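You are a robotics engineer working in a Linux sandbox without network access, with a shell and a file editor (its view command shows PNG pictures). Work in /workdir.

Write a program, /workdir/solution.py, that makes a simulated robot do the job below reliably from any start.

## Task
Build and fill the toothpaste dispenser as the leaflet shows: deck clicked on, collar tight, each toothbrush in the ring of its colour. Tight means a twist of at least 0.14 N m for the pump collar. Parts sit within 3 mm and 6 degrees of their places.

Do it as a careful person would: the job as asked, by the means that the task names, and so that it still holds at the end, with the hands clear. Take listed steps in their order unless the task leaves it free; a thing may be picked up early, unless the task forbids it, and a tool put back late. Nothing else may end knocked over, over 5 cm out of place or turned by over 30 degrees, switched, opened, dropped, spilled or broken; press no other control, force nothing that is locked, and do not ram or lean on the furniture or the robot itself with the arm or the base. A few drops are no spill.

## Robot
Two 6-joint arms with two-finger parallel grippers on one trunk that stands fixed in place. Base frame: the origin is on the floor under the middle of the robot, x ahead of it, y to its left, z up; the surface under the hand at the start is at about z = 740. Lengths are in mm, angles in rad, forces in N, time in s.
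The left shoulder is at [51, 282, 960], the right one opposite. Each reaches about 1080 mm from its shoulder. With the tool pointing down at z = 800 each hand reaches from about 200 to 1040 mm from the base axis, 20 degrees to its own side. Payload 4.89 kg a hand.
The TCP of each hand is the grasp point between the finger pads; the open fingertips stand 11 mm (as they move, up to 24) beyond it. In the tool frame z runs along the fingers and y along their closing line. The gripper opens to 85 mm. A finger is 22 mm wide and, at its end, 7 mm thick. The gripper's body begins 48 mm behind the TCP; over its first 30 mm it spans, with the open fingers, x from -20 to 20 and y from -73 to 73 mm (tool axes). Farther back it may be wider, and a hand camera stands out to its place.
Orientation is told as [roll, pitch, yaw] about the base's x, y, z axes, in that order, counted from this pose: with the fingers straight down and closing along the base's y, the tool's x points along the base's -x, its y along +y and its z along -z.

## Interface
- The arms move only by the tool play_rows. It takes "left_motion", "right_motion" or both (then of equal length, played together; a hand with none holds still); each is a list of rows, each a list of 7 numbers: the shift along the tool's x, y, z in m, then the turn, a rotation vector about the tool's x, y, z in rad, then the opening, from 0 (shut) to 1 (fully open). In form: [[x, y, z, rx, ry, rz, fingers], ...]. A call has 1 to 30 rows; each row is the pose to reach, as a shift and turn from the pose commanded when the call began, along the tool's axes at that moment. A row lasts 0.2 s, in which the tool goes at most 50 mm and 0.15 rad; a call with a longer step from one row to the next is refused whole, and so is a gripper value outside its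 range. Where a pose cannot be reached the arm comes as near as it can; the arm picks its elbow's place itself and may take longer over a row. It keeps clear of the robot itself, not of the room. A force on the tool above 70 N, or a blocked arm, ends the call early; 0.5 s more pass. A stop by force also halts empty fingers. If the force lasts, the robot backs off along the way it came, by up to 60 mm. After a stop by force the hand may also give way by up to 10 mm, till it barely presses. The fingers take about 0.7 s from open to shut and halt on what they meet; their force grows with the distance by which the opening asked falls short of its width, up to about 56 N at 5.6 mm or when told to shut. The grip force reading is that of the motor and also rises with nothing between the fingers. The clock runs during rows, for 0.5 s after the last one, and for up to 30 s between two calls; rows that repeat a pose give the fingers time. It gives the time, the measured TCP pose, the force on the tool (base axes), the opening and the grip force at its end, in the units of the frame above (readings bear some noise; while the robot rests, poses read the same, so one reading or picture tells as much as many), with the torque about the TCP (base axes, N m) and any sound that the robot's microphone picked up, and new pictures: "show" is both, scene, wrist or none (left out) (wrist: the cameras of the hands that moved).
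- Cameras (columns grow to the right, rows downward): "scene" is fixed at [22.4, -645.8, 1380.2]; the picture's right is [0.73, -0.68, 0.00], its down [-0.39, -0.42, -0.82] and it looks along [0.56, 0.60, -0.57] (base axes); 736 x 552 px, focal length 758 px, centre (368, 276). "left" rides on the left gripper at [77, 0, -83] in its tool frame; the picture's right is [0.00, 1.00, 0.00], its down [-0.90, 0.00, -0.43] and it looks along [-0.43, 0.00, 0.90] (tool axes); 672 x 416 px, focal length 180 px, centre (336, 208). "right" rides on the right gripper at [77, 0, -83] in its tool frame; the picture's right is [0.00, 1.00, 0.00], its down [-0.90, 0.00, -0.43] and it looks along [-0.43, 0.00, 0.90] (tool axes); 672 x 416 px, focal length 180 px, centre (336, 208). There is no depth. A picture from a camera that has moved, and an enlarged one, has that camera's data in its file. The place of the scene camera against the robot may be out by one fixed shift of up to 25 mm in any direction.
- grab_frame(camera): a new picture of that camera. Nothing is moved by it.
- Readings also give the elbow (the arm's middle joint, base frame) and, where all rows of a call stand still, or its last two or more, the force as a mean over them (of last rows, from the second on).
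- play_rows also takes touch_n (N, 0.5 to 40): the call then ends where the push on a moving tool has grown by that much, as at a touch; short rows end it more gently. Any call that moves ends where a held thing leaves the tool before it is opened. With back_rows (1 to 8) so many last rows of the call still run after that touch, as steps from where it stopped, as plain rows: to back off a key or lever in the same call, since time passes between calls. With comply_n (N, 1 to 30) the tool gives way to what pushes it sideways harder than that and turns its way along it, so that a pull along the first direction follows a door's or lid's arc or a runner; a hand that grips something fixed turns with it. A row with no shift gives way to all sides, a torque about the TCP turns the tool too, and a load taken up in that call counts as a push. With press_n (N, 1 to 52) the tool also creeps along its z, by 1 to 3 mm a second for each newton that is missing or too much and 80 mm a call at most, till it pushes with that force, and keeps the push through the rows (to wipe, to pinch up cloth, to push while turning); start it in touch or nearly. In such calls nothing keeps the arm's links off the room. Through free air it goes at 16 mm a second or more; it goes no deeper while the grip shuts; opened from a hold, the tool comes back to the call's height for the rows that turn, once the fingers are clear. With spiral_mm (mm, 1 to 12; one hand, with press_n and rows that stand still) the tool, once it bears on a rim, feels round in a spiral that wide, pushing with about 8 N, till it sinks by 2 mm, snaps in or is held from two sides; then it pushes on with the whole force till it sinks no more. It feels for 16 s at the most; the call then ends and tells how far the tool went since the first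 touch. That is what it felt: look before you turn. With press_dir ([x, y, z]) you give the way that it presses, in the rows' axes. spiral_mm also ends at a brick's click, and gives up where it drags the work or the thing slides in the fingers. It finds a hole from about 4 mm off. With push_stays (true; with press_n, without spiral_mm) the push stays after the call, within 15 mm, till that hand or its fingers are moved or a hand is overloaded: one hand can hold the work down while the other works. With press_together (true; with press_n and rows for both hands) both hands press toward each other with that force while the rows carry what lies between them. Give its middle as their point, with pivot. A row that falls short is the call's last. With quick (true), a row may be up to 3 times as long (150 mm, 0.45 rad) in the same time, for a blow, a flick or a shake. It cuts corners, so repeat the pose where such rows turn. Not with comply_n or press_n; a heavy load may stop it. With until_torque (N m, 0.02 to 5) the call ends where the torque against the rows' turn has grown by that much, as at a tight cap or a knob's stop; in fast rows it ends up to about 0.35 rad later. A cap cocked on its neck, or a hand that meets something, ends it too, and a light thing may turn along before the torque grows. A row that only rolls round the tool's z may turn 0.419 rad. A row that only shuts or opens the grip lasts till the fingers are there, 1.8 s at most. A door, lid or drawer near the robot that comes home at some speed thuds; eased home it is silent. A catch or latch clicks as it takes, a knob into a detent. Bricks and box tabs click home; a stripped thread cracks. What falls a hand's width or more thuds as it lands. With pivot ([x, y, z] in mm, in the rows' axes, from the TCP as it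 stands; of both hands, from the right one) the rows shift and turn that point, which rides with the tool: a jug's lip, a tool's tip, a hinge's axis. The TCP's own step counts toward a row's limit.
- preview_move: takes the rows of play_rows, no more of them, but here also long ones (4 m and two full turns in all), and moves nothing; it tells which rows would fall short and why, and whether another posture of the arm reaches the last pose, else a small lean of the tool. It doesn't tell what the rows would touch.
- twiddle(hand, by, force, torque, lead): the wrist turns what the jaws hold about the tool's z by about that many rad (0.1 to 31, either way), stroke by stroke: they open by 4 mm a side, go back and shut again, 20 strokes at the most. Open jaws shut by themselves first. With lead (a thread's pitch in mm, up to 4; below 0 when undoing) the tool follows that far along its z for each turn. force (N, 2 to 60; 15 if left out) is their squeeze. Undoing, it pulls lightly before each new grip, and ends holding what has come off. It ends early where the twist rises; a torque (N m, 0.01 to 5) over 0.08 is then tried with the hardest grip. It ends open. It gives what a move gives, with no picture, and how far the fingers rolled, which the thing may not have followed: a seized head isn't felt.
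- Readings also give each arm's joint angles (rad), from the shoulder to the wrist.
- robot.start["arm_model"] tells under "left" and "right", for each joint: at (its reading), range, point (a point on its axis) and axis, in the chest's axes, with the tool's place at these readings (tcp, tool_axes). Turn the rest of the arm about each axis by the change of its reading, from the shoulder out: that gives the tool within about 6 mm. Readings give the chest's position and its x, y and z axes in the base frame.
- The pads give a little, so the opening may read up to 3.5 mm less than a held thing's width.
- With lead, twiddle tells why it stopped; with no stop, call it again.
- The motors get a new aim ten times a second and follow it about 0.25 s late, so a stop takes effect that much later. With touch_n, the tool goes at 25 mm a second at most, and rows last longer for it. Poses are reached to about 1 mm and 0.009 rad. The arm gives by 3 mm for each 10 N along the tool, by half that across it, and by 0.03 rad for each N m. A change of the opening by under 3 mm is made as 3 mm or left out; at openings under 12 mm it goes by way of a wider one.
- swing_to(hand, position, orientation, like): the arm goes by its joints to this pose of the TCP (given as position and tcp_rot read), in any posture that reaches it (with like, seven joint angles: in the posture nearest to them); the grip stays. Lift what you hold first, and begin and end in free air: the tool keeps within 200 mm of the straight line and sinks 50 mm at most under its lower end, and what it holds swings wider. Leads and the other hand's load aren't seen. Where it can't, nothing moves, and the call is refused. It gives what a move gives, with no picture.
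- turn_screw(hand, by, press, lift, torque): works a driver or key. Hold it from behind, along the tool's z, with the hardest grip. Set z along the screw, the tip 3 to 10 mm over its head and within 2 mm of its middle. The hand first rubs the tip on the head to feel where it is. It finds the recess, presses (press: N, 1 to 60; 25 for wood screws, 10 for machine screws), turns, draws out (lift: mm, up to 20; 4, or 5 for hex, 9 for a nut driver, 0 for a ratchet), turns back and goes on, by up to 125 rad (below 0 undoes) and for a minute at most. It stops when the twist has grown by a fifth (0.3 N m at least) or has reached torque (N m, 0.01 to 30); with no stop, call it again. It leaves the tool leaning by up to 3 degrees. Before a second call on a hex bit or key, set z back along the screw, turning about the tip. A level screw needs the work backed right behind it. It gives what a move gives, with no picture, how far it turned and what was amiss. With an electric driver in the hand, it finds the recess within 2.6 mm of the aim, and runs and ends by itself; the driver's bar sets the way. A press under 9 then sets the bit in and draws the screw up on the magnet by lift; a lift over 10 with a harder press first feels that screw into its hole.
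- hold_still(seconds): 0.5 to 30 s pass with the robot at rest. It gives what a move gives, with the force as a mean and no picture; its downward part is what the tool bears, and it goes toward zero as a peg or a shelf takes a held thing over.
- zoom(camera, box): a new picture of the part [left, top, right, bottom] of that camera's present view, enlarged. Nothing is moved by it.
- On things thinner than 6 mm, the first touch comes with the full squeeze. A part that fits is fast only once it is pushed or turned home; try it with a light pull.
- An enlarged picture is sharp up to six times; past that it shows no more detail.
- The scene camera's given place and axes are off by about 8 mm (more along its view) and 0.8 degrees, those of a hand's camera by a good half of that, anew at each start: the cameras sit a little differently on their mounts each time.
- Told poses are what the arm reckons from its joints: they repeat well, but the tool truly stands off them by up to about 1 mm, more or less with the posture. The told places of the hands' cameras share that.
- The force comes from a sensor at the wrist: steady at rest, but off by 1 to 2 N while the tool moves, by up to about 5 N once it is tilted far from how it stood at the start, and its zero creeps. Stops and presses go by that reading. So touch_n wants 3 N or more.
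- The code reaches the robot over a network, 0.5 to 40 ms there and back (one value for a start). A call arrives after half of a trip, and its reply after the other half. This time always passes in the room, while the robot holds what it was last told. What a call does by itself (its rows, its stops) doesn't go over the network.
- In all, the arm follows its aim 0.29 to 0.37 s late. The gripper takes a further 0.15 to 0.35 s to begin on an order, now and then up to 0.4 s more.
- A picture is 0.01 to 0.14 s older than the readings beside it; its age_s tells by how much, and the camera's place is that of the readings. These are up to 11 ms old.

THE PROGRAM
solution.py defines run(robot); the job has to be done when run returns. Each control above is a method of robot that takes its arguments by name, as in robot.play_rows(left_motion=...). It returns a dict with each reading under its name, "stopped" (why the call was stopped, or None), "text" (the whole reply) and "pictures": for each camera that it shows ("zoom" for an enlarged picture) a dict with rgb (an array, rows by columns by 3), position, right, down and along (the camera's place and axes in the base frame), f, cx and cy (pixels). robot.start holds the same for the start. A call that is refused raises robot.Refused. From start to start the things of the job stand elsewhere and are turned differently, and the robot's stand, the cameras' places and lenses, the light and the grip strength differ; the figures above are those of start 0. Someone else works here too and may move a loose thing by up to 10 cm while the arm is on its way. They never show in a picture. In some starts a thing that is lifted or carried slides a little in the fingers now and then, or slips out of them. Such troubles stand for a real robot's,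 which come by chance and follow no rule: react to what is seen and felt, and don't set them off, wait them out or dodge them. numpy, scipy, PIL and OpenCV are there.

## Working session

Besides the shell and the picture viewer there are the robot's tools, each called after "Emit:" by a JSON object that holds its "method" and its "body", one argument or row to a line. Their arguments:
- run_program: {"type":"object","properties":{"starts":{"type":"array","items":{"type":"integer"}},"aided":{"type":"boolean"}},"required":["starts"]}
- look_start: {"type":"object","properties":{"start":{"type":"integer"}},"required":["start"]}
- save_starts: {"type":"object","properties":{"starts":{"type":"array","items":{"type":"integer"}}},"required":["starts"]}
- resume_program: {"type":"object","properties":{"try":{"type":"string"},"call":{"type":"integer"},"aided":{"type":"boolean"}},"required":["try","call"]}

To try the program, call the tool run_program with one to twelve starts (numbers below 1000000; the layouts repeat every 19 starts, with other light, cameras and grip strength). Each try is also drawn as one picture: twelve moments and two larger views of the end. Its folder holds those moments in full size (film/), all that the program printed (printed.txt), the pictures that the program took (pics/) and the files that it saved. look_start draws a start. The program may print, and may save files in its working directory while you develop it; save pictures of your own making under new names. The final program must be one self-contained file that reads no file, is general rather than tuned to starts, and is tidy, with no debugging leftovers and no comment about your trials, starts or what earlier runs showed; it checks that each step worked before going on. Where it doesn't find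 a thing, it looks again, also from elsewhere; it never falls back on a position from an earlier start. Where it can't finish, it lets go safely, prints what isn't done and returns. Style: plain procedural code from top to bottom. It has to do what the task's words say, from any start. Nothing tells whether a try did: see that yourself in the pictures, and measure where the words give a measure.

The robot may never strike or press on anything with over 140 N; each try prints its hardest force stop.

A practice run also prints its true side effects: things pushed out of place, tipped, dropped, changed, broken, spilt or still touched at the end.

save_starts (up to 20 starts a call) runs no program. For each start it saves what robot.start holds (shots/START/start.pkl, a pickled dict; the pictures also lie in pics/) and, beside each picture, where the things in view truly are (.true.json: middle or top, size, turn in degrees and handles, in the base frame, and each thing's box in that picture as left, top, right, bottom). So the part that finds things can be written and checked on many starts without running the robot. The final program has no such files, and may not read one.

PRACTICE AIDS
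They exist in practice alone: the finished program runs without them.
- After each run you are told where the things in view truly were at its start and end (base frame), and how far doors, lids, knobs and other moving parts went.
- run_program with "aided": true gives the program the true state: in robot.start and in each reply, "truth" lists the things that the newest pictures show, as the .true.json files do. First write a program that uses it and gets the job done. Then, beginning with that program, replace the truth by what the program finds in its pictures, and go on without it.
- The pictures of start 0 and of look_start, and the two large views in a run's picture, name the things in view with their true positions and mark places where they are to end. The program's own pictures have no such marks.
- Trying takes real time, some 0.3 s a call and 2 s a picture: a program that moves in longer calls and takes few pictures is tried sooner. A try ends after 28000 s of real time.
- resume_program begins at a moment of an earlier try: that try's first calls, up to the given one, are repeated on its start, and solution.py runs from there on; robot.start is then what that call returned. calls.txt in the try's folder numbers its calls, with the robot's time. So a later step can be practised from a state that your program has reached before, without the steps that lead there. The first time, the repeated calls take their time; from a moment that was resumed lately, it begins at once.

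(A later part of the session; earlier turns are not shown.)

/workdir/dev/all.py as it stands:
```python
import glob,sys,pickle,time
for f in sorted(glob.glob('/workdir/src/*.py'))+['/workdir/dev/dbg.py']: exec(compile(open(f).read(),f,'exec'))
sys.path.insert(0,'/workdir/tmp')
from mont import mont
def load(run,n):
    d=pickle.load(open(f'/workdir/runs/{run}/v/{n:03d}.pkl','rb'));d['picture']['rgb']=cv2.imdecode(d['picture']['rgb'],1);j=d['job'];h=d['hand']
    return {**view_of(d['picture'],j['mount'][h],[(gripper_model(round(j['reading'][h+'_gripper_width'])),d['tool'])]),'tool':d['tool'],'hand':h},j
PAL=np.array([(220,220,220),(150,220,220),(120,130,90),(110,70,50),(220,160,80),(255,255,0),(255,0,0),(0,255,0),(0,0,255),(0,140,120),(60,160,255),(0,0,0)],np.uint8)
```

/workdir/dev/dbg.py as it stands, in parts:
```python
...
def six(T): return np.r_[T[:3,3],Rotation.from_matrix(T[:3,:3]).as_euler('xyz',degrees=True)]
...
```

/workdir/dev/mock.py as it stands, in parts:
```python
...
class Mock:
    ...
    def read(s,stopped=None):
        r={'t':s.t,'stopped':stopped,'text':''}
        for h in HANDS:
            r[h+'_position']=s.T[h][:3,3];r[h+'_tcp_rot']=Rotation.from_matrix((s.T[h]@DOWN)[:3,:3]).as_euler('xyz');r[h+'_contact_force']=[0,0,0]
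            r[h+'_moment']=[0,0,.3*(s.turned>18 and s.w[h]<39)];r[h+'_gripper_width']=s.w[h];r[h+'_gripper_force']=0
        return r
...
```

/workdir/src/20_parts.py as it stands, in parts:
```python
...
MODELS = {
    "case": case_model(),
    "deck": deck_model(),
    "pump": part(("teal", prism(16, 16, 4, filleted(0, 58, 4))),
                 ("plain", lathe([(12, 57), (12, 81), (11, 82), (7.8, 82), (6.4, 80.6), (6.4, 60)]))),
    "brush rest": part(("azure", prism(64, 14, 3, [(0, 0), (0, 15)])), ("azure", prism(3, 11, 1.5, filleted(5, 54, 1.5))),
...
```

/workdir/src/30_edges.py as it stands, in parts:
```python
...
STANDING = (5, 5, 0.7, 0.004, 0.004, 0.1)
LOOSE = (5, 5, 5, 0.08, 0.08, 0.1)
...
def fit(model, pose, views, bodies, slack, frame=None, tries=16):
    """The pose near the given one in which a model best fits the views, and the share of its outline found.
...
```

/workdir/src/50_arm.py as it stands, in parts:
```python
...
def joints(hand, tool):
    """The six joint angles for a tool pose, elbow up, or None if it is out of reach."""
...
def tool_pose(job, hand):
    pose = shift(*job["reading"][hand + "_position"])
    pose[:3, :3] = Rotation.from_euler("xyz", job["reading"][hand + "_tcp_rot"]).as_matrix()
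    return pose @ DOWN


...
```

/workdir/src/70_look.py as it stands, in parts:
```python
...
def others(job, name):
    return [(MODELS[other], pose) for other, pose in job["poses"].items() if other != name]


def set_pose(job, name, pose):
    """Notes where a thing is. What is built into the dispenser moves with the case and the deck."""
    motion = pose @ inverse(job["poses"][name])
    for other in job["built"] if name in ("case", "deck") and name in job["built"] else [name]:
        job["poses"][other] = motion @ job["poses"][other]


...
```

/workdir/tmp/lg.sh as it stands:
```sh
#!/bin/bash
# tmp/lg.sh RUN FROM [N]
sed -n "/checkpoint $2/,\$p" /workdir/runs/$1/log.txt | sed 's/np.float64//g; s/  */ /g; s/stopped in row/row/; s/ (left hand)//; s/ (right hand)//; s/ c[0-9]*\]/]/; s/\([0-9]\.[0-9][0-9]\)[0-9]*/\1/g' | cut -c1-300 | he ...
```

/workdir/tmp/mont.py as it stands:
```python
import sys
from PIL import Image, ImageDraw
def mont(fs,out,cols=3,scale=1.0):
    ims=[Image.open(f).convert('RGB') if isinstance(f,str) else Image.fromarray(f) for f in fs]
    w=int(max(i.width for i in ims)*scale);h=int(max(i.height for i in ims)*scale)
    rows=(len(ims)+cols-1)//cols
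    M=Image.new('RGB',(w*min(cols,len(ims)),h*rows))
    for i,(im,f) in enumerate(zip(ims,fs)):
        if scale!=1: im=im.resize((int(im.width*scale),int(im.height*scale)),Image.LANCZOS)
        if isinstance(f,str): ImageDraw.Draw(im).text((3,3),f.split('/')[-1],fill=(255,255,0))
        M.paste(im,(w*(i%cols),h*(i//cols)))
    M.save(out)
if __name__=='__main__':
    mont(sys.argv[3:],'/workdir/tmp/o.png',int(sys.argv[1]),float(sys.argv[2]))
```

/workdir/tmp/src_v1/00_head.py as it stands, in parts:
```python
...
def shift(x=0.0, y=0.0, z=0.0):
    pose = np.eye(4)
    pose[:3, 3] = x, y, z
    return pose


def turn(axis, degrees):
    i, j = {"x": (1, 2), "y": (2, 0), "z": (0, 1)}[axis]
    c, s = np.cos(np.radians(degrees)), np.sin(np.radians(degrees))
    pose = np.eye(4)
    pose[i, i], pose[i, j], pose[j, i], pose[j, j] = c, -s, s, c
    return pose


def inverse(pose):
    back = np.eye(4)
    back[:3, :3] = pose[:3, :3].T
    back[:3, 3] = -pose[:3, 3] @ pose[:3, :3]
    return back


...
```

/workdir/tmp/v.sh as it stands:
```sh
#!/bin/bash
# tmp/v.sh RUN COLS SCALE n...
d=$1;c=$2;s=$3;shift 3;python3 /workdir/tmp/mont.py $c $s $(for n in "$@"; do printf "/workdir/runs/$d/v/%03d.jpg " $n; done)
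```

```bash
cd /workdir && tmp/lg.sh 021_start2 deck 50; echo; tmp/lg.sh 021_start7 deck 120
```

```text
[430s] ## checkpoint deck t 429.5
[430s] === transfer deck right 0.2 28 [ -3. 13. 44.1 180. 0. 0. ] case
[446s] fit#69 deck [0.56 0.56] d [-0.01 -0.75 0.13] [-0. 0.03 -0.01]
[453s] fit#70 deck [0.46 0.46] d [-0.04 -0.11 -0.26] [-0.02 -0.03 -0.07]
[456s] gripped deck 6.1 41.4 [-0.4 0. -0.1]
[458s] fit#71 deck [0.48 0.48] d [-0.69 -0.14 -0.05] [ 0.08 -0.01 0.25]
[470s] fit#72 case [0.52] d [-0.53 -0.76 -0.9 ] [-0.03 0.03 0.12]
[475s] fit#73 deck [0.48 0.48] d [-0.49 -1.1 -0.04] [0.21 0.05 0.21]
[475s] insert deck [-0. 0.] left 47.74 off [ 0.9 -2.89 47.74]
[493s] > row 7: touch
[493s] fit#74 deck [0.47 0.47] d [-0.22 -0.2 0.47] [0.15 0.56 0.05]
[493s] insert deck [ 0. -0.] left 24.37 off [-0.17 0.59 24.37]
[504s] > row 6: touch
[504s] fit#75 deck [0.47 0.47] d [-0.07 0.07 -0.25] [ 0.23 -0.28 -0.04]
[504s] insert deck [-0.6 0. ] left 24.0 off [-0.58 -0.43 24. ]
[514s] > row 5: touch
[514s] fit#76 deck [0.47 0.47] d [0. 0.4 0.08] [-0.08 -0.02 -0.03]
[514s] insert deck [ 0.44 -0.41] left 25.01 off [ 0.47 0.16 25.02]
[523s] > row 6: touch
[523s] fit#77 deck [0.46 0.46] d [ 0.22 -0.48 0.13] [0.08 0.31 0.04]
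[523s] insert deck [-0.05 0.6 ] left 24.04 off [-0.01 -0.23 24.04]
[535s] > row 11: touch
[535s] fit#78 deck [0.47 0.47] d [-0.32 -0.07 -0.2 ] [ 0.11 -0.02 0.1 ]
[535s] insert deck [-0.37 -0.48] left 5.58 off [-0.19 -0.63 5.58]
[543s] > row 5: touch
[543s] fit#79 deck [0.46 0.46] d [0.13 0.36 0.27] [-0. -0.09 0.05]
[543s] insert deck [0.59 0.1 ] left 6.41 off [0.97 0.82 6.42]
[551s] > row 7: touch
[551s] fit#80 deck [0.47 0.47] d [ 0.04 -0.1 -0. ] [ 0.03 0.03 -0.2 ]
[551s] insert deck [-1.3 0. ] left 4.98 off [-0.07 0.06 4.98]
[557s] > heard: snap
[557s] pressed [-1.5 -1.3 34.7] [ 0.3 -0.3 -4.6]
[562s] fit#81 deck [0.49 0.49] d [-0.3 0.05 0.28] [ 0.27 0.06 -0.09]
[562s] left 0.43
[583s] pressed [-1.5 0.9 49.8] [-0.66 -0.16 0.09]
[590s] pushed right 0.05 -0.08
[594s] fit#82 case [0.66] d [-1.88 3.62 0.03] [ 0.05 0.34 -0.09]
[594s] fit#83 deck [0.28 0.56] d [-0.28 -3.49 -0.04] [-0.07 -0.26 -0.03]
[594s] placed deck 3.49 0.26
[607s] pressed [-0.2 0.9 50.3] [-0.07 0.6 0.14]
[612s] pushed right 0.05 -0.15
[617s] fit#84 case [0.7] d [-0.07 -0.35 -0.01] [-0.01 -0.11 -0.08]
[617s] fit#85 deck [0.21 0.48] d [-0.22 -3.51 0.36] [-0.06 -0.18 0.03]
[617s] placed deck 3.54 0.19
[630s] pressed [-1.8 0.9 50.4] [-0.83 -0.36 0.32]
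[636s] pushed right 0.05 -0.36
[642s] fit#86 case [0.71] d [ 0.04 0.22 -0. ] [-0.02 -0.17 0. ]
[642s] fit#87 deck [0.21 0.45] d [-0.13 -3.6 0.41] [-0.05 0.04 0.02]
[642s] placed deck 3.62 0.06
[658s] pressed [-2.6 1.1 49.7] [-0.73 -0.51 0.38]

[422s] ## checkpoint deck t 421.8
[422s] === transfer deck left 0.2 28 [ -3. 13. 44.1 180. 0. 180. ] case
[441s] fit#71 deck [0.6 0.61] d [0.25 0.05 0.06] [ 0.12 -0. 0.01]
[448s] fit#72 deck [0.62 0.62] d [-0.13 -0.15 -0.06] [-0. -0.03 -0.03]
[452s] gripped deck 5.9 58.8 [ 0.8 0.1 -0.1]
[453s] fit#73 deck [0.6 0.6] d [ 0.13 -0.6 0.22] [-0.1 0.07 -0. ]
[465s] fit#74 case [0.49] d [ 0.28 -0.49 1.56] [ 0. 0. -0.52]
[469s] fit#75 deck [0.58 0.59] d [-0.05 0.53 -0.4 ] [-0.06 -0.28 0.01]
[469s] insert deck [-0. 0.] left 44.52 off [-0.58 -0.02 44.51]
[483s] > row 15: touch
[483s] fit#76 deck [0.61 0.61] d [ 0.07 -0.12 0.11] [0.14 0.39 0.06]
[483s] insert deck [ 0. -0.] left 1.48 off [-0.04 -0.46 1.48]
[489s] > heard: snap
[489s] pressed [ 0.2 -0.3 32.7] [ 0.1 -0.2 -1.4]
[495s] fit#77 deck [0.59 0.59] d [0.38 0.1 0.05] [-0.1 -0.38 0. ]
[495s] left 0.32
[515s] pressed [-1.2 0.7 51. ] [-0.83 0.58 -1.11]
[522s] pushed left 0.00 -1.36
[526s] fit#78 case [0.53] d [-0.88 0.77 -0. ] [-0. -0.01 0.11]
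[526s] fit#79 deck [0.51 0.51] d [ 0.83 -0.55 -0.01] [ 0.19 0.24 -0.06]
[526s] placed deck 0.99 0.31
[526s] ## checkpoint collar t 526.0
[526s] === transfer collar left 1.2 60 [ -0. -0. 26.03 -180. 0. -90. ] pump
[532s] fit#80 collar [0.36 0.48] d [ 3.19 -0.65 1.67] [-0.14 -0.46 -0.4 ]
[538s] fit#81 collar [0.44 0.45] d [ 0.13 -0.09 -0.2 ] [-0.01 -0.07 -0.31]
[541s] gripped collar 37.2 58.9 [ 0.1 -0.4 0.2]
[543s] fit#82 collar [0.38 0.38] d [0.27 0.41 0.01] [-0.03 -0.17 0.04]
[547s] fit#83 deck [0.46] d [ 0.8 -0.47 -0.04] [ 0.14 0.37 -0.04]
[547s] fit#84 pump [0.3] d [0.43 0.1 0.01] [-0. 0.03 -0.01]
[547s] fit#85 collar [0.37 0.36] d [-0.3 0.15 -0.15] [0.06 0.09 0.05]
[547s] insert collar [-0. 0.] left 35.1 off [-2.26 0.17 35.1 ]
[552s] > row 10: touch
[552s] fit#86 deck [0.44] d [-0.05 -0.51 0.17] [0.1 0.08 0.15]
[552s] fit#87 pump [0.37] d [0.39 0.19 0.01] [-0.02 0.03 0. ]
[552s] fit#88 collar [0.36 0.36] d [ 0.27 -0.47 0.09] [-0.04 -0.17 -0.02]
[552s] insert collar [ 0. -0.] left 7.18 off [ 0.2 -0.09 7.18]
[593s] stroke 240 70.22 [-0.14 -0.15 5.66] 0.00 [-2.6 1.3 5.9]
[593s] final twist 0.0
[629s] stroke 240 69.82 [-0.14 -0.25 4.36] -0.01 [ 0.8 -1.8 5.6]
[629s] final twist 0.0
[667s] stroke 240 69.99 [0.26 0.15 4.06] 0.03 [-0.5 0.4 5.6]
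[667s] final twist 0.0
[702s] stroke 240 70.10 [ 0.06 -0.35 2.16] 0.02 [0.5 0.5 5.9]
[702s] final twist 0.0
[728s] > row 5: the torque grew by the amount asked
[732s] stroke 240 -151.12 [ 0.56 -0.35 1.76] -0.08 [ 0. -0.6 -0.2]
[735s] twist -0.07 -151.12 [ 0.1 -0.4 -0.6]
[739s] twist 0.12 -152.78 [ 0.4 -0.6 -0.3]
[743s] twist 0.13 -154.67 [ 0.6 -0.3 -0.2]
[747s] twist 0.15 -156.79 [1. 0. 0.3]
[751s] twist 0.17 -158.80 [ 0.5 -0.1 -0.8]
[755s] twist 0.20 -160.57 [ 0.6 -0.4 0. ]
[760s] twist 0.21 -162.41 [ 1.1 -0.5 -0.1]
[764s] twist 0.22 -164.58 [ 0.5 -0.3 0.2]
[768s] twist 0.21 -166.53 [ 0.4 -0.8 -0.4]
[772s] twist 0.22 -168.42 [ 0.3 -0.3 -0.1]
[776s] twist 0.21 -170.71 [ 0.5 -0.3 -0.1]
[780s] final twist 0.32
[785s] fit#89 deck [0.51] d [ 0.86 0.07 -0.04] [ 0.01 0.01 -0.57]
[785s] fit#90 pump [0.58] d [-0.71 -0.15 -0.02] [ 0.01 -0.07 -0.01]
[785s] fit#91 collar [0.5 0.51] d [-0.18 -0.09 0.02] [-0.02 -0.05 0.05]
[785s] placed collar 0.20 0.05
[785s] ## checkpoint soap holder t 785.2
[785s] === transfer soap holder right 0.4 84 [ -0. -0. 24.65 180. 0. 90. ] deck
[796s] === transfer soap holder right 0.4 84 [ -0. -0. 24.65 180. 0. 90. ] deck
[804s] fit#92 soap holder [0.69 0.69] d [-1.73 0.34 -1.2 ] [ 0.01 -0.06 0.33]
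[814s] fit#93 soap holder [0.63 0.63] d [ 0.41 0.07 -0.04] [ 0.01 -0.14 0.06]
[818s] gripped soap holder 62.0 60.3 [ 0.3 -0.7 0.7]
[820s] fit#94 soap holder [0.36 0.53] d [-0.57 1.74 -0.18] [-0.05 -0.04 0.52]
[827s] fit#95 deck [0.53] d [-0.89 0.27 -1.61] [-0.09 0.05 0.37]
[827s] fit#96 soap holder [0.55 0.55] d [ 0.48 -0.15 -0.04] [ 0.07 -0.1 0.04]
[827s] insert soap holder [-0. 0.] left 25.79 off [-0.62 2.2 25.79]
[833s] > row 6: touch
[833s] fit#97 deck [0.5] d [ 0.02 -0.09 0.04] [-0.02 -0.02 0.01]
[833s] fit#98 soap holder [0.54 0.55] d [-0.24 -0.21 0.1 ] [ 0.01 -0.06 -0.09]
[833s] insert soap holder [ 0. -0.] left 6.18 off [-2.51 2.95 6.17]
[842s] fit#99 deck [0.48] d [-0.13 0.05 0.02] [-0.01 -0.01 0. ]
[842s] fit#100 soap holder [0.56 0.56] d [-0.24 0.27 0.02] [0.06 0.06 0.13]
[842s] insert soap holder [-0.6 0. ] left 1.88 off [-0.3 0.35 1.88]
[849s] fit#101 deck [0.54] d [-0.15 0.21 -0.13] [ 0.02 0.09 -0.01]
[849s] fit#102 soap holder [0.7 0.71] d [-0.22 0.26 -0.05] [0.04 0.15 0.1 ]
[849s] placed soap holder 0.34 0.18
[849s] ## checkpoint soap t 849.1
[849s] === transfer soap right 0.2 74 [ -0. -0. 30.85 -180. 0. -90. ] soap holder
[856s] fit#103 soap [0.7 0.7] d [-0.34 0.53 0. ] [-0. 0. 1.44]
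[866s] fit#104 soap [0.64 0.65] d [ 0.04 0.12 -0.12] [-0.02 0. 0.05]
[870s] gripped soap 51.9 59.7 [-0.1 -0.1 0. ]
[873s] fit#105 soap [0.56 0.58] d [ 1.02 0.4 -0.16] [0.17 0.12 0.39]
[878s] fit#106 deck [0.51] d [ 0.19 -0.22 0.12] [0.02 0.01 0. ]
[878s] fit#107 soap holder [0.59] d [-0.18 0.37 -0.03] [-0.03 -0.05 0.12]
[878s] fit#108 soap [0.49 0.58] d [-0.21 -0.57 0.47] [0.8 2.25 0.08]
[878s] insert soap [-0. 0.] left 30.4 off [-0.75 -0.45 30.38]
[889s] fit#109 deck [0.49] d [ 0.07 0.24 -0.08] [ 0.01 0.02 -0. ]
[889s] fit#110 soap holder [0.48] d [ 0.2 -0.08 -0.05] [-0.02 -0.05 0. ]
[889s] fit#111 soap [0.6 0.75] d [-0.27 0.66 -0.3 ] [-1.14 -3.37 0.18]
[889s] insert soap [ 0. -0.] left 4.35 off [0.54 0.67 4.33]
[896s] fit#112 deck [0.54] d [ 0.17 -0.34 -0.63] [-0. 0.1 -0.02]
[896s] fit#113 soap holder [0.4] d [0.71 0.13 0.02] [ 0. 0.01 -0.05]
[896s] fit#114 soap [0.53 0.57] d [-0.01 -0.66 0.02] [-0.02 0.01 -0.04]
[896s] placed soap 0.80 0.04
[896s] ## checkpoint first beaker t 895.5
[896s] === transfer first beaker right 0.1 76 [ 0. -0. 82.45 180. 0. -60. ] deck
[903s] fit#115 first beaker [0.47 0.61] d [-0.45 -1.03 -2.95] [-0.2 -0.7 -1.66]
[911s] fit#116 first beaker [0.6 0.61] d [-0.11 -0.09 -0.11] [-0.03 0.09 2.01]
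[915s] gripped first beaker 52.4 16.6 [-0.1 -0.7 0.1]
[918s] fit#117 first beaker [0.52 0.53] d [ 0.46 -0.64 0.04] [ 0.06 0.04 -0. ]
[923s] fit#118 deck [0.43] d [-0.42 0.75 -1.36] [ 0.11 -0.14 -0.08]
[923s] fit#119 first beaker [0.54 0.54] d [ 0.03 -0.28 -0.09] [-0.01 0.05 -0.01]
[923s] insert first beaker [-0. 0.] left 26.05 off [ 1.58 -0.34 25.85]
[931s] > row 7: touch
[931s] fit#120 deck [0.33] d [ 1.35 1.59 -1.63] [-0.13 -0.16 -0.02]
[931s] fit#121 first beaker [0.51 0.54] d [0.09 0.41 0.15] [-0. -0.13 -0.06]
[931s] insert first beaker [ 0. -0.] left 6.69 off [-2.28 3.64 6.52]
[950s] fit#122 deck [0.16] d [-0.12 0.47 -0.24] [ 0.02 -0.06 0.1 ]
[961s] identify deck 0.0 False
[961s] identify deck 0.0 False
[961s] identify deck 0.0 False
[961s] fit#123 first beaker [0.08 0.54] d [ 0.04 -0.95 13.07] [-0.35 0. 0.22]
[964s] identify deck 0.0 False
[964s] identify deck 0.0 False
```

```bash
cd /workdir && tmp/v.sh 021_start2 2 1 72 82 83 86; cp tmp/o.png tmp/o1.png; tmp/v.sh 021_start7 2 1 118 120 122 121; tmp/lg.sh 021_start7 "first beaker" 60 | tail -12; tail -30 runs/021_start7/calls.txt | cut -c1-200
```

```text
[961s] identify deck 0.0 False
[961s] fit#123 first beaker [0.08 0.54] d [ 0.04 -0.95 13.07] [-0.35 0. 0.22]
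[964s] identify deck 0.0 False
[964s] identify deck 0.0 False
[964s] identify deck 0.0 False
[964s] fit#124 first beaker [0.52 0.52] d [ 0.01 -0.02 0.09] [ 0. -0.05 0.05]
[966s] identify deck 0.0 False
[966s] identify deck 0.0 False
[966s] identify deck 0.0 False
[986s] > right hand out of reach, approached as far as the arm can: row 4 (row 4: the arm would meet the robot's body; short by 4.0 mm and 0.0 rad)
[986s] > right hand out of reach, approached as far as the arm can: row 1 (row 1: the arm would meet the robot's body; short by 4.0 mm and 0.0 rad)
[990s] > heard: thud
525 935.9 s play_rows
526 936.9 s play_rows
527 938.2 s hold_still
528 939.2 s play_rows
529 940.6 s hold_still
530 941.6 s play_rows
531 942.9 s hold_still
532 944.0 s play_rows
533 945.3 s hold_still
534 948.5 s play_rows
535 949.9 s hold_still
536 949.9 s zoom
537 951.8 s play_rows
538 957.0 s play_rows
539 960.0 s play_rows
540 961.3 s hold_still
541 961.8 s zoom
542 963.7 s play_rows
543 964.2 s zoom
544 966.0 s play_rows
545 969.2 s play_rows
546 974.2 s play_rows
547 979.3 s play_rows
548 984.3 s play_rows
549 985.7 s play_rows
550 986.5 s play_rows
551 987.9 s hold_still
552 989.5 s play_rows
553 991.3 s play_rows
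554 993.0 s play_rows
```

View /workdir/tmp/o1.png

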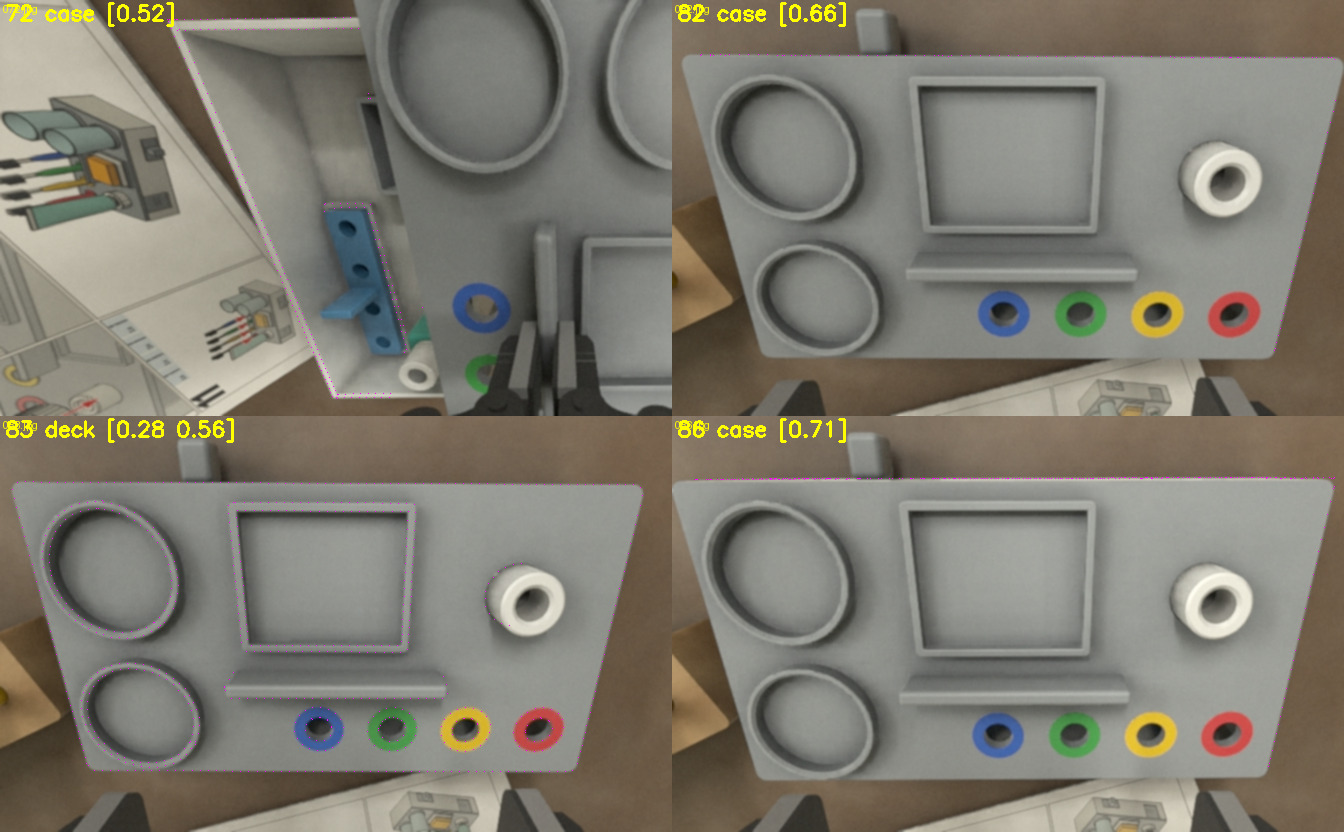

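View /workdir/tmp/o.png

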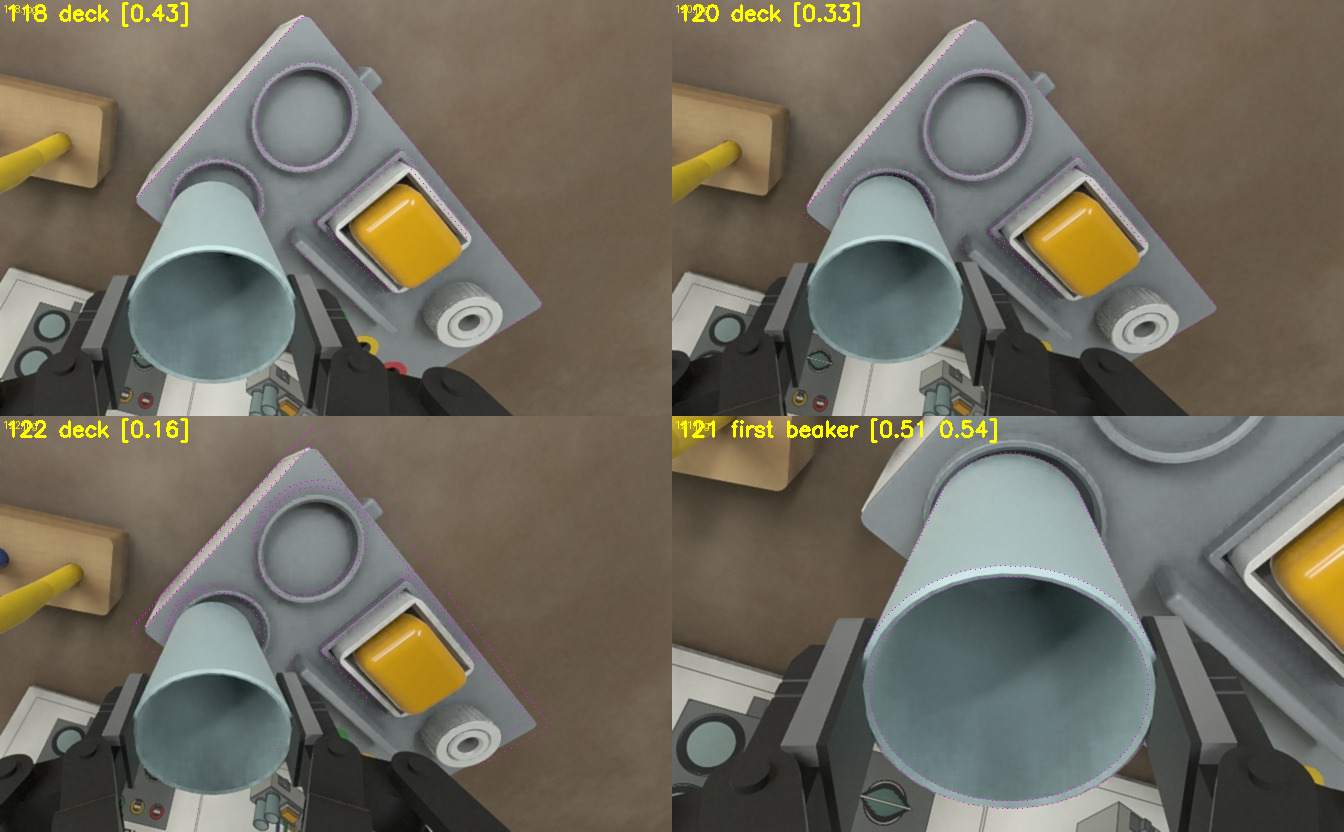

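```bash
cd /workdir && awk '$2+0>780 && $2+0<806' runs/021_start7/calls.txt; cat > tmp/a.py <<'E'
exec(open('/workdir/dev/all.py').read())
for n in list(range(88,125)):
    v,j=load('021_start7',n);h=v['hand']
    print(n,h,round(j['reading']['t']),six(inverse(j['aim'][h])@tool_pose(j,h)),(v['tool']-tool_pose(j,h))[:3,3],six(j['poses']['deck']))
E
python3 tmp/a.py; ls runs/021_start7
```

```text
417 780.1 s hold_still
418 781.7 s play_rows
419 783.5 s play_rows
420 785.2 s play_rows
421 785.2 s zoom
422 786.0 s zoom
423 786.2 s zoom
424 791.9 s play_rows
425 794.1 s play_rows
426 795.5 s hold_still
427 798.2 s play_rows
428 802.8 s play_rows
429 804.1 s hold_still
430 804.1 s zoom
88 left 552 [0. 0. 0. 0. 0. 0.] [0.28 0.09 0.03] [ 760.18   10.65  797.5     0.17    0.11 -111.22]
89 left 785 [0.46 0.36 0.2  0.06 0.06 0.52] [ 0.3   0.19 -0.23] [ 760.18   10.65  797.5     0.17    0.11 -111.22]
90 left 785 [0.46 0.36 0.2  0.06 0.06 0.52] [ 0.19  0.19 -0.34] [ 761.04   10.72  797.46    0.16    0.12 -111.79]
91 left 785 [0.46 0.36 0.2  0.06 0.06 0.52] [ 0.19  0.19 -0.34] [ 761.04   10.72  797.46    0.16    0.12 -111.79]
92 right 804 [-0.55  2.    0.78 -0.2   0.04 -0.19] [ 0.07 -0.17 -0.29] [ 761.04   10.72  797.46    0.16    0.12 -111.79]
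93 right 814 [-0.31  1.96  0.58 -0.19 -0.3  -0.32] [ 0.55 -0.29 -0.05] [ 761.04   10.72  797.46    0.16    0.12 -111.79]
94 right 820 [-0.11  1.76  0.18 -0.19 -0.3  -0.32] [ 0.25 -0.11 -0.15] [ 761.04   10.72  797.46    0.16    0.12 -111.79]
95 right 827 [ 2.78  1.32 -1.23 -0.45  0.05 -0.45] [ 0.7  -0.34 -0.25] [ 761.04   10.72  797.46    0.16    0.12 -111.79]
96 right 827 [ 2.78  1.32 -1.23 -0.45  0.05 -0.45] [ 0.7  -0.34 -0.25] [ 760.14   10.97  795.85    0.14    0.02 -111.42]
97 right 833 [0. 0. 0. 0. 0. 0.] [ 0.43 -0.56 -0.1 ] [ 760.14   10.97  795.85    0.14    0.02 -111.42]
98 right 833 [0. 0. 0. 0. 0. 0.] [ 0.42 -0.56 -0.1 ] [ 760.16   10.88  795.89    0.17    0.01 -111.41]
99 right 842 [-0.42 -0.02  0.26  0.34 -0.26 -0.07] [ 0.24 -0.3  -0.12] [ 760.16   10.88  795.89    0.17    0.01 -111.41]
100 right 842 [-0.42 -0.02  0.26  0.34 -0.26 -0.07] [ 0.24 -0.3  -0.12] [ 760.04   10.92  795.91    0.18    0.01 -111.41]
101 right 849 [-0.06  0.05  0.16  0.34 -0.26 -0.07] [ 0.36 -0.25 -0.11] [ 760.04   10.92  795.91    0.18    0.01 -111.41]
102 right 849 [-0.06  0.05  0.16  0.34 -0.26 -0.07] [ 0.35 -0.26 -0.22] [ 759.86   11.14  795.78    0.1    -0.   -111.42]
103 right 856 [-1.55  0.6  -1.45 -0.05 -0.14 -0.37] [ 0.67 -0.63 -0.1 ] [ 759.86   11.14  795.78    0.1    -0.   -111.42]
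104 right 866 [-1.49  1.02 -1.14  0.01 -0.14 -0.31] [ 0.55 -0.64 -0.01] [ 759.86   11.14  795.78    0.1    -0.   -111.42]
105 right 873 [-1.51  0.61 -1.44  0.01 -0.14 -0.31] [ 0.44 -0.63 -0.22] [ 759.86   11.14  795.78    0.1    -0.   -111.42]
106 right 878 [ 0.08  0.23  0.02  0.26  0.   -0.12] [ 0.54 -0.6  -0.08] [ 759.86   11.14  795.78    0.1    -0.   -111.42]
107 right 878 [ 0.08  0.23  0.02  0.26  0.   -0.12] [ 0.53 -0.6  -0.19] [ 760.05   10.92  795.9     0.08    0.01 -111.42]
108 right 878 [ 0.08  0.23  0.02  0.26  0.   -0.12] [ 0.53 -0.61 -0.09] [ 760.05   10.92  795.9     0.08    0.01 -111.42]
109 right 889 [-0.19  0.31  0.18  0.37  0.25 -0.13] [ 0.33 -0.01  0.  ] [ 760.05   10.92  795.9     0.08    0.01 -111.42]
110 right 889 [-0.19  0.31  0.18  0.37  0.25 -0.13] [ 0.33 -0.01  0.1 ] [ 760.12   11.16  795.82    0.05    0.01 -111.42]
111 right 889 [-0.19  0.31  0.18  0.37  0.25 -0.13] [ 0.33 -0.01  0.1 ] [ 760.12   11.16  795.82    0.05    0.01 -111.42]
112 right 896 [ 0.3   0.13  0.56  0.37  0.25 -0.13] [ 0.42 -0.4   0.  ] [ 760.12   11.16  795.82    0.05    0.01 -111.42]
113 right 896 [ 0.3   0.13  0.56  0.37  0.25 -0.13] [ 0.41 -0.41 -0.11] [ 760.26   10.82  795.19   -0.04   -0.03 -111.44]
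114 right 896 [ 0.3   0.13  0.56  0.37  0.25 -0.13] [ 0.41 -0.31 -0.11] [ 760.26   10.82  795.19   -0.04   -0.03 -111.44]
115 right 903 [-1.7  -1.01 -1.03  0.28  0.21 -0.1 ] [-0.33 -0.49  0.11] [ 760.26   10.82  795.19   -0.04   -0.03 -111.44]
116 right 911 [-1.45 -0.87 -0.96  0.16  0.04 -0.28] [-0.15 -0.44 -0.22] [ 760.26   10.82  795.19   -0.04   -0.03 -111.44]
117 right 918 [-2.1  -1.13 -0.96  0.16  0.04 -0.28] [-0.14 -0.03 -0.1 ] [ 760.26   10.82  795.19   -0.04   -0.03 -111.44]
118 right 923 [-0.73 -1.03 -0.23  0.11 -0.1  -0.29] [-0.03 -0.25 -0.3 ] [ 760.26   10.82  795.19   -0.04   -0.03 -111.44]
119 right 923 [-0.73 -1.03 -0.23  0.11 -0.1  -0.29] [-0.02 -0.25 -0.3 ] [ 759.88   11.6   793.83    0.05    0.12 -111.52]
120 right 931 [0. 0. 0. 0. 0. 0.] [-0.13 -0.03  0.07] [ 759.88   11.6   793.83    0.05    0.12 -111.52]
121 right 931 [0. 0. 0. 0. 0. 0.] [-0.1   0.16 -0.12] [ 761.27   13.16  792.2     0.24    0.06 -111.54]
122 right 950 [-0.47  0.58 -4.45  0.16 -0.25 -0.19] [-0.14 -0.38 -0.18] [ 761.27   13.16  792.2     0.24    0.06 -111.54]
123 right 961 [0. 0. 0. 0. 0. 0.] [-0.13 -0.5   0.05] [ 761.27   13.16  792.2     0.24    0.06 -111.54]
124 right 964 [0. 0. 0. 0. 0. 0.] [-0.13 -0.5   0.05] [ 761.27   13.16  792.2     0.24    0.06 -111.54]
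calls.txt
cp
film
film.png
log.txt
pics
printed.txt
solution.py
v
```

```bash
cd /workdir && grep calibrated runs/021_start7/log.txt; cat > tmp/a.py <<'E'
exec(open('/workdir/dev/all.py').read())
for n in (79,83,86,89,95,97,99,101,106,109,112,118,120,122):
    v,j=load('021_start7',n);h=v['hand']
    T=shift(760,10.5,796)@turn('z',-111.6);set_pose(j,'deck',T)
    out=[]
    for sl in ((5,5,.05,.001,.001,.1),STANDING,LOOSE):
        P,f=fit(MODELS['deck'],T,[v],others(j,'deck'),sl);out.append(f'{six(P)} {f:.2f}')
    print(n,h[0],*out)
    if n>=118: print('    tool',six(v['tool']),j['reading'][h+'_contact_force'],j['reading'][h+'_gripper_width'],six(j['poses']['first beaker']))
E
python3 tmp/a.py
```

```text
[37s c1] calibrated left 7 (array([-2.68,  1.6 , -0.03, -0.39, -0.35, -0.14]), array([556.95,  39.91, 741.78,   0.23,   0.04, -87.17]))
[74s c2] calibrated right 7 (array([ 0.9 ,  2.66, -2.66,  0.05,  0.04,  0.14]), array([555.81,  39.22, 739.8 ,   0.15,  -0.03, -86.78]))
79 l [ 760.38   10.69  796.05    0.04   -0.03 -111.43] 0.25 [ 760.3    11.09  797.42    0.2     0.14 -111.39] 0.51 [ 760.3    11.08  797.41    0.26    0.16 -111.39] 0.51
83 l [ 760.13    9.93  796.03    0.03   -0.07 -111.4 ] 0.28 [ 760.19   11.18  797.3     0.04    0.05 -111.4 ] 0.47 [ 760.17   11.28  797.43    0.02    0.1  -111.39] 0.49
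86 l [ 760.02    9.22  796.02    0.01   -0.04 -111.27] 0.25 [ 760.17   10.65  797.46    0.1     0.09 -111.24] 0.44 [ 760.15   10.7   797.49    0.08    0.17 -111.21] 0.44
89 l [ 761.52   10.07  796.08    0.09   -0.05 -111.91] 0.28 [ 761.1    10.7   797.39    0.13    0.09 -111.82] 0.52 [ 761.09   10.7   797.42    0.14    0.1  -111.82] 0.52
95 r [ 760.05   11.04  795.98    0.02    0.   -111.44] 0.48 [ 760.13   10.97  795.81    0.1     0.   -111.43] 0.54 [ 760.15   10.95  795.8     0.14    0.   -111.43] 0.54
97 r [ 760.07   10.99  795.98    0.02   -0.   -111.44] 0.45 [ 760.11   10.9   795.88    0.09    0.01 -111.43] 0.50 [ 760.14   10.89  795.91    0.18    0.   -111.44] 0.50
99 r [ 759.95   10.99  795.98    0.02    0.   -111.43] 0.44 [ 759.98   10.95  795.88    0.09    0.01 -111.41] 0.48 [ 760.02   10.92  795.95    0.24    0.01 -111.41] 0.48
101 r [ 759.78   11.19  795.97    0.     -0.   -111.43] 0.52 [ 759.84   11.15  795.81    0.06   -0.01 -111.43] 0.55 [ 759.85   11.15  795.8     0.08   -0.01 -111.43] 0.55
106 r [ 760.03   10.93  795.99    0.01    0.   -111.44] 0.51 [ 760.05   10.91  795.95    0.05    0.01 -111.43] 0.51 [ 760.05   10.91  795.94    0.06    0.02 -111.43] 0.51
109 r [ 759.97   11.26  795.99    0.01   -0.   -111.44] 0.49 [ 760.01   11.22  795.93    0.05    0.   -111.43] 0.50 [ 760.01   11.21  795.94    0.07    0.   -111.43] 0.50
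112 r [ 759.87   10.99  795.96   -0.01   -0.01 -111.45] 0.51 [ 759.97   10.94  795.73    0.05   -0.04 -111.45] 0.54 [ 759.97   10.94  795.72    0.07   -0.04 -111.46] 0.54
118 r [ 759.09   10.5   795.99    0.02   -0.01 -111.5 ] 0.44 [ 759.11   10.63  795.7     0.05    0.03 -111.49] 0.45 [ 759.13   10.65  795.69    0.12    0.05 -111.49] 0.45
    tool [ 760.87  -79.85  915.1  -179.8     0.07 -157.8 ] [0.0, -1.1, -0.5] 52.4 [759.8  -80.2  831.71   0.09  -0.06 -96.15]
120 r [ 758.75   10.74  796.     -0.      0.01 -111.5 ] 0.44 [ 758.76   10.74  796.06    0.02    0.03 -111.5 ] 0.44 [ 757.74   11.85  790.12    0.04    0.24 -111.46] 0.36
    tool [ 758.87  -79.23  894.77 -179.85    0.05 -158.3 ] [-0.7, -0.9, -0.1] 52.4 [757.83 -79.91 810.92  -0.01   0.02 -96.67]
122 r [ 758.91   10.4   795.99    0.01    0.01 -111.49] 0.41 [ 758.93   10.55  795.71    0.03    0.06 -111.48] 0.43 [ 758.95   10.56  795.72    0.08    0.09 -111.48] 0.43
    tool [ 760.76  -83.38  886.42 -179.56    0.01 -158.26] [-0.8, 1.7, 10.3] 51.9 [759.91 -83.75 802.98   0.15  -0.27 -96.62]
```

```bash
cd /workdir && cat > tmp/a.py <<'E'
exec(open('/workdir/dev/all.py').read())
for n in (115,116,117,120,122,123,124):
    v,j=load('021_start7',n);h=v['hand']
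    print(n,six(tool_pose(j,h)),six(j['poses']['first beaker']),j['reading'].get(h+'_joint angles'),joints(h,tool_pose(j,h)))
v,j=load('021_start7',120);print(j['reading']['text']);print(j['reading'].keys())
v,j=load('021_start7',123);print(j['reading']['text'])
E
python3 tmp/a.py
```

```text
115 [ 922.7  -273.3   881.5   179.89   -0.63 -156.39] [ 919.95 -272.77  743.04   -0.56    0.13  -96.5 ] [0.016, 1.089, 0.0, 0.565, 1.644, 1.573, -0.396] [ 0.02  1.09  0.56  1.58  1.57 -0.4 ]
116 [ 921.4  -274.2   823.5  -179.77    0.11 -157.88] [ 919.97 -273.94  740.09    0.17    0.02  -98.16] [0.014, 1.107, 0.0, 0.682, 1.791, 1.573, -0.372] [ 0.01  1.11  0.68  1.57  1.57 -0.37]
117 [ 922.1  -274.2   878.5  -179.77    0.11 -157.88] [ 920.57 -274.19  794.78    0.14   -0.12  -96.15] [0.014, 1.073, 0.0, 0.606, 1.681, 1.573, -0.372] [ 0.01  1.07  0.61  1.57  1.57 -0.37]
120 [ 759.    -79.2   894.7  -179.89    0.11 -158.4 ] [757.83 -79.91 810.92  -0.01   0.02 -96.67] [0.281, 0.77, 0.0, 1.136, 1.906, 1.573, -0.096] [ 0.28  0.77  1.14  1.57  1.57 -0.1 ]
122 [ 760.9   -83.    886.6  -179.6     0.   -158.28] [759.91 -83.75 802.98   0.15  -0.27 -96.62] [0.278, 0.778, 0.0, 1.143, 1.922, 1.578, -0.101] [ 0.28  0.78  1.14  1.57  1.58 -0.1 ]
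123 [ 271.4  -452.9  1135.2   179.94    0.23 -179.71] [ 270.53 -452.57 1051.57    0.14    0.24 -118.04] [-0.838, -0.806, 0.0, 2.058, 1.253, 1.567, -0.841] None
124 [ 271.4  -452.9  1135.2   179.94    0.23 -179.71] [ 270.57 -453.75 1064.65    0.3    -0.07 -117.82] [-0.838, -0.806, 0.0, 2.058, 1.253, 1.567, -0.841] None
t: 931.1
left_position: [300.0, 430.0, 1130.0]
left_tcp_rot: [0.0, -0.002, -0.005]
left_contact_force: [0.4, 0.3, -0.4]
left_moment: [-0.06, 0.08, 0.0]
left_gripper_width: 85.1
left_gripper_force: 0.0
left_joint angles: [-0.635, -0.724, 0.0, 2.054, 1.33, 1.569, -0.641]
left_elbow: [-163.1, 246.9, 1278.0]
right_position: [759.0, -79.2, 894.7]
right_tcp_rot: [-0.002, -0.002, 0.377]
right_contact_force: [-0.7, -0.9, -0.1]
right_moment: [0.11, -0.12, -0.03]
right_gripper_width: 52.4
right_gripper_force: 15.8
right_joint angles: [0.281, 0.77, 0.0, 1.136, 1.906, 1.573, -0.096]
right_elbow: [342.0, -331.1, 1264.8]
right joints allow a turn about the tool's z of: [3.142, -2.967]
chest position: [0.1, -0.0, 960.0]
chest axes: [[1.0, 0.0, 0.0], [0.0, 1.0, 0.0], [0.0, 0.0, 1.0]]
stopped in row 7 (right hand): the force on the tool changed by as much as was asked; the commanded pose now lies on the row's line, as far along as the tool got
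dict_keys(['stopped', 'text', 't', 'left_position', 'left_tcp_rot', 'left_contact_force', 'left_moment', 'left_gripper_width', 'left_gripper_force', 'left_joint angles', 'left_elbow', 'right_position', 'right_tcp_rot', 'right_contact_force', 'right_moment', 'right_gripper_width', 'right_gripper_force', 'right_joint angles', 'right_elbow', "right joints allow a turn about the tool's z of", 'chest position', 'chest axes', 'stopped in row 7 (right hand)', 'truth'])
t: 961.3
left_position: [300.0, 430.0, 1130.0]
left_tcp_rot: [0.0, -0.002, -0.005]
left_contact_force: [-0.1, -0.5, -0.1]
left_mean force: [0.06, -0.4, -0.19]
left_moment: [0.06, 0.0, -0.01]
left_gripper_width: 85.1
left_gripper_force: 0.2
left_joint angles: [-0.635, -0.724, 0.0, 2.054, 1.33, 1.569, -0.641]
left_elbow: [-163.1, 246.9, 1278.0]
right_position: [271.4, -452.9, 1135.2]
right_tcp_rot: [0.001, -0.004, 0.005]
right_contact_force: [-0.3, -0.6, -0.2]
right_mean force: [-0.26, -0.63, -0.03]
right_moment: [0.1, -0.04, 0.02]
right_gripper_width: 51.9
right_gripper_force: 16.8
right_joint angles: [-0.838, -0.806, 0.0, 2.058, 1.253, 1.567, -0.841]
right_elbow: [-140.0, -188.1, 1254.0]
chest position: [0.1, -0.0, 960.0]
chest axes: [[1.0, 0.0, 0.0], [0.0, 1.0, 0.0], [0.0, 0.0, 1.0]]
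```

```bash
cd /workdir; cat > tmp/a.py <<'E'
exec(open('/workdir/dev/all.py').read())
for n in (60,79,95,106,112,118,120,122):
    v,j=load('021_start7',n);print(n,np.linalg.svd(j['poses']['deck'][:3,:3])[1].tolist())
for n in (72,73,74,75):
    v,j=load('021_start7',n);print(n,j['reading']['left_contact_force'])
v,j=load('021_start7',120)
for t in j['reading']['truth']:
    if t['name'] in('pump collar','top deck'):print(t)
E
python3 tmp/a.py; ls -l --time-style=full-iso runs/021_start7/v/001.pkl runs/021_start7/v/124.pkl
```

```text
60 [1.0000000000000024, 1.0000000000000013, 0.9999999999999988]
79 [1.000000217483415, 1.000000130147752, 1.0000000436893433]
95 [1.0000058720688114, 1.000003513995247, 1.0000011796129387]
106 [1.0004757493100707, 1.000284673626782, 1.00009555315661]
112 [1.0042899009888167, 1.0025649819863784, 1.000860307177392]
118 [1.0129249916660552, 1.0077147002322624, 1.0025831425542322]
120 [1.0392783004166435, 1.0233231096485333, 1.007769462775404]
122 [1.1225238538689306, 1.0716139182889655, 1.023489950981807]
72 [0.2, 0.0, -0.5]
73 [0.2, 0.1, -2.1]
74 [-0.2, 0.0, -1.4]
75 [0.1, 0.8, -1.6]
{'name': 'top deck', 'centre': [760.0, 10.0, 812.0], 'size': [236.0, 126.0, 32.0], 'yaw': -112.0, 'tilt': 0, 'foot_top_z': [796.0, 828.0]}
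{'name': 'pump collar', 'centre': [768.0, 89.0, 817.0], 'size': [38.0, 38.0, 17.0], 'yaw': 146.0, 'tilt': 0, 'foot_top_z': [808.0, 825.0]}
-rw-r--r-- 1 agent agent 116984 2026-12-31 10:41:46.099654221 +0000 runs/021_start7/v/001.pkl
-rw-r--r-- 1 agent agent 118783 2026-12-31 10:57:50.075911280 +0000 runs/021_start7/v/124.pkl
```

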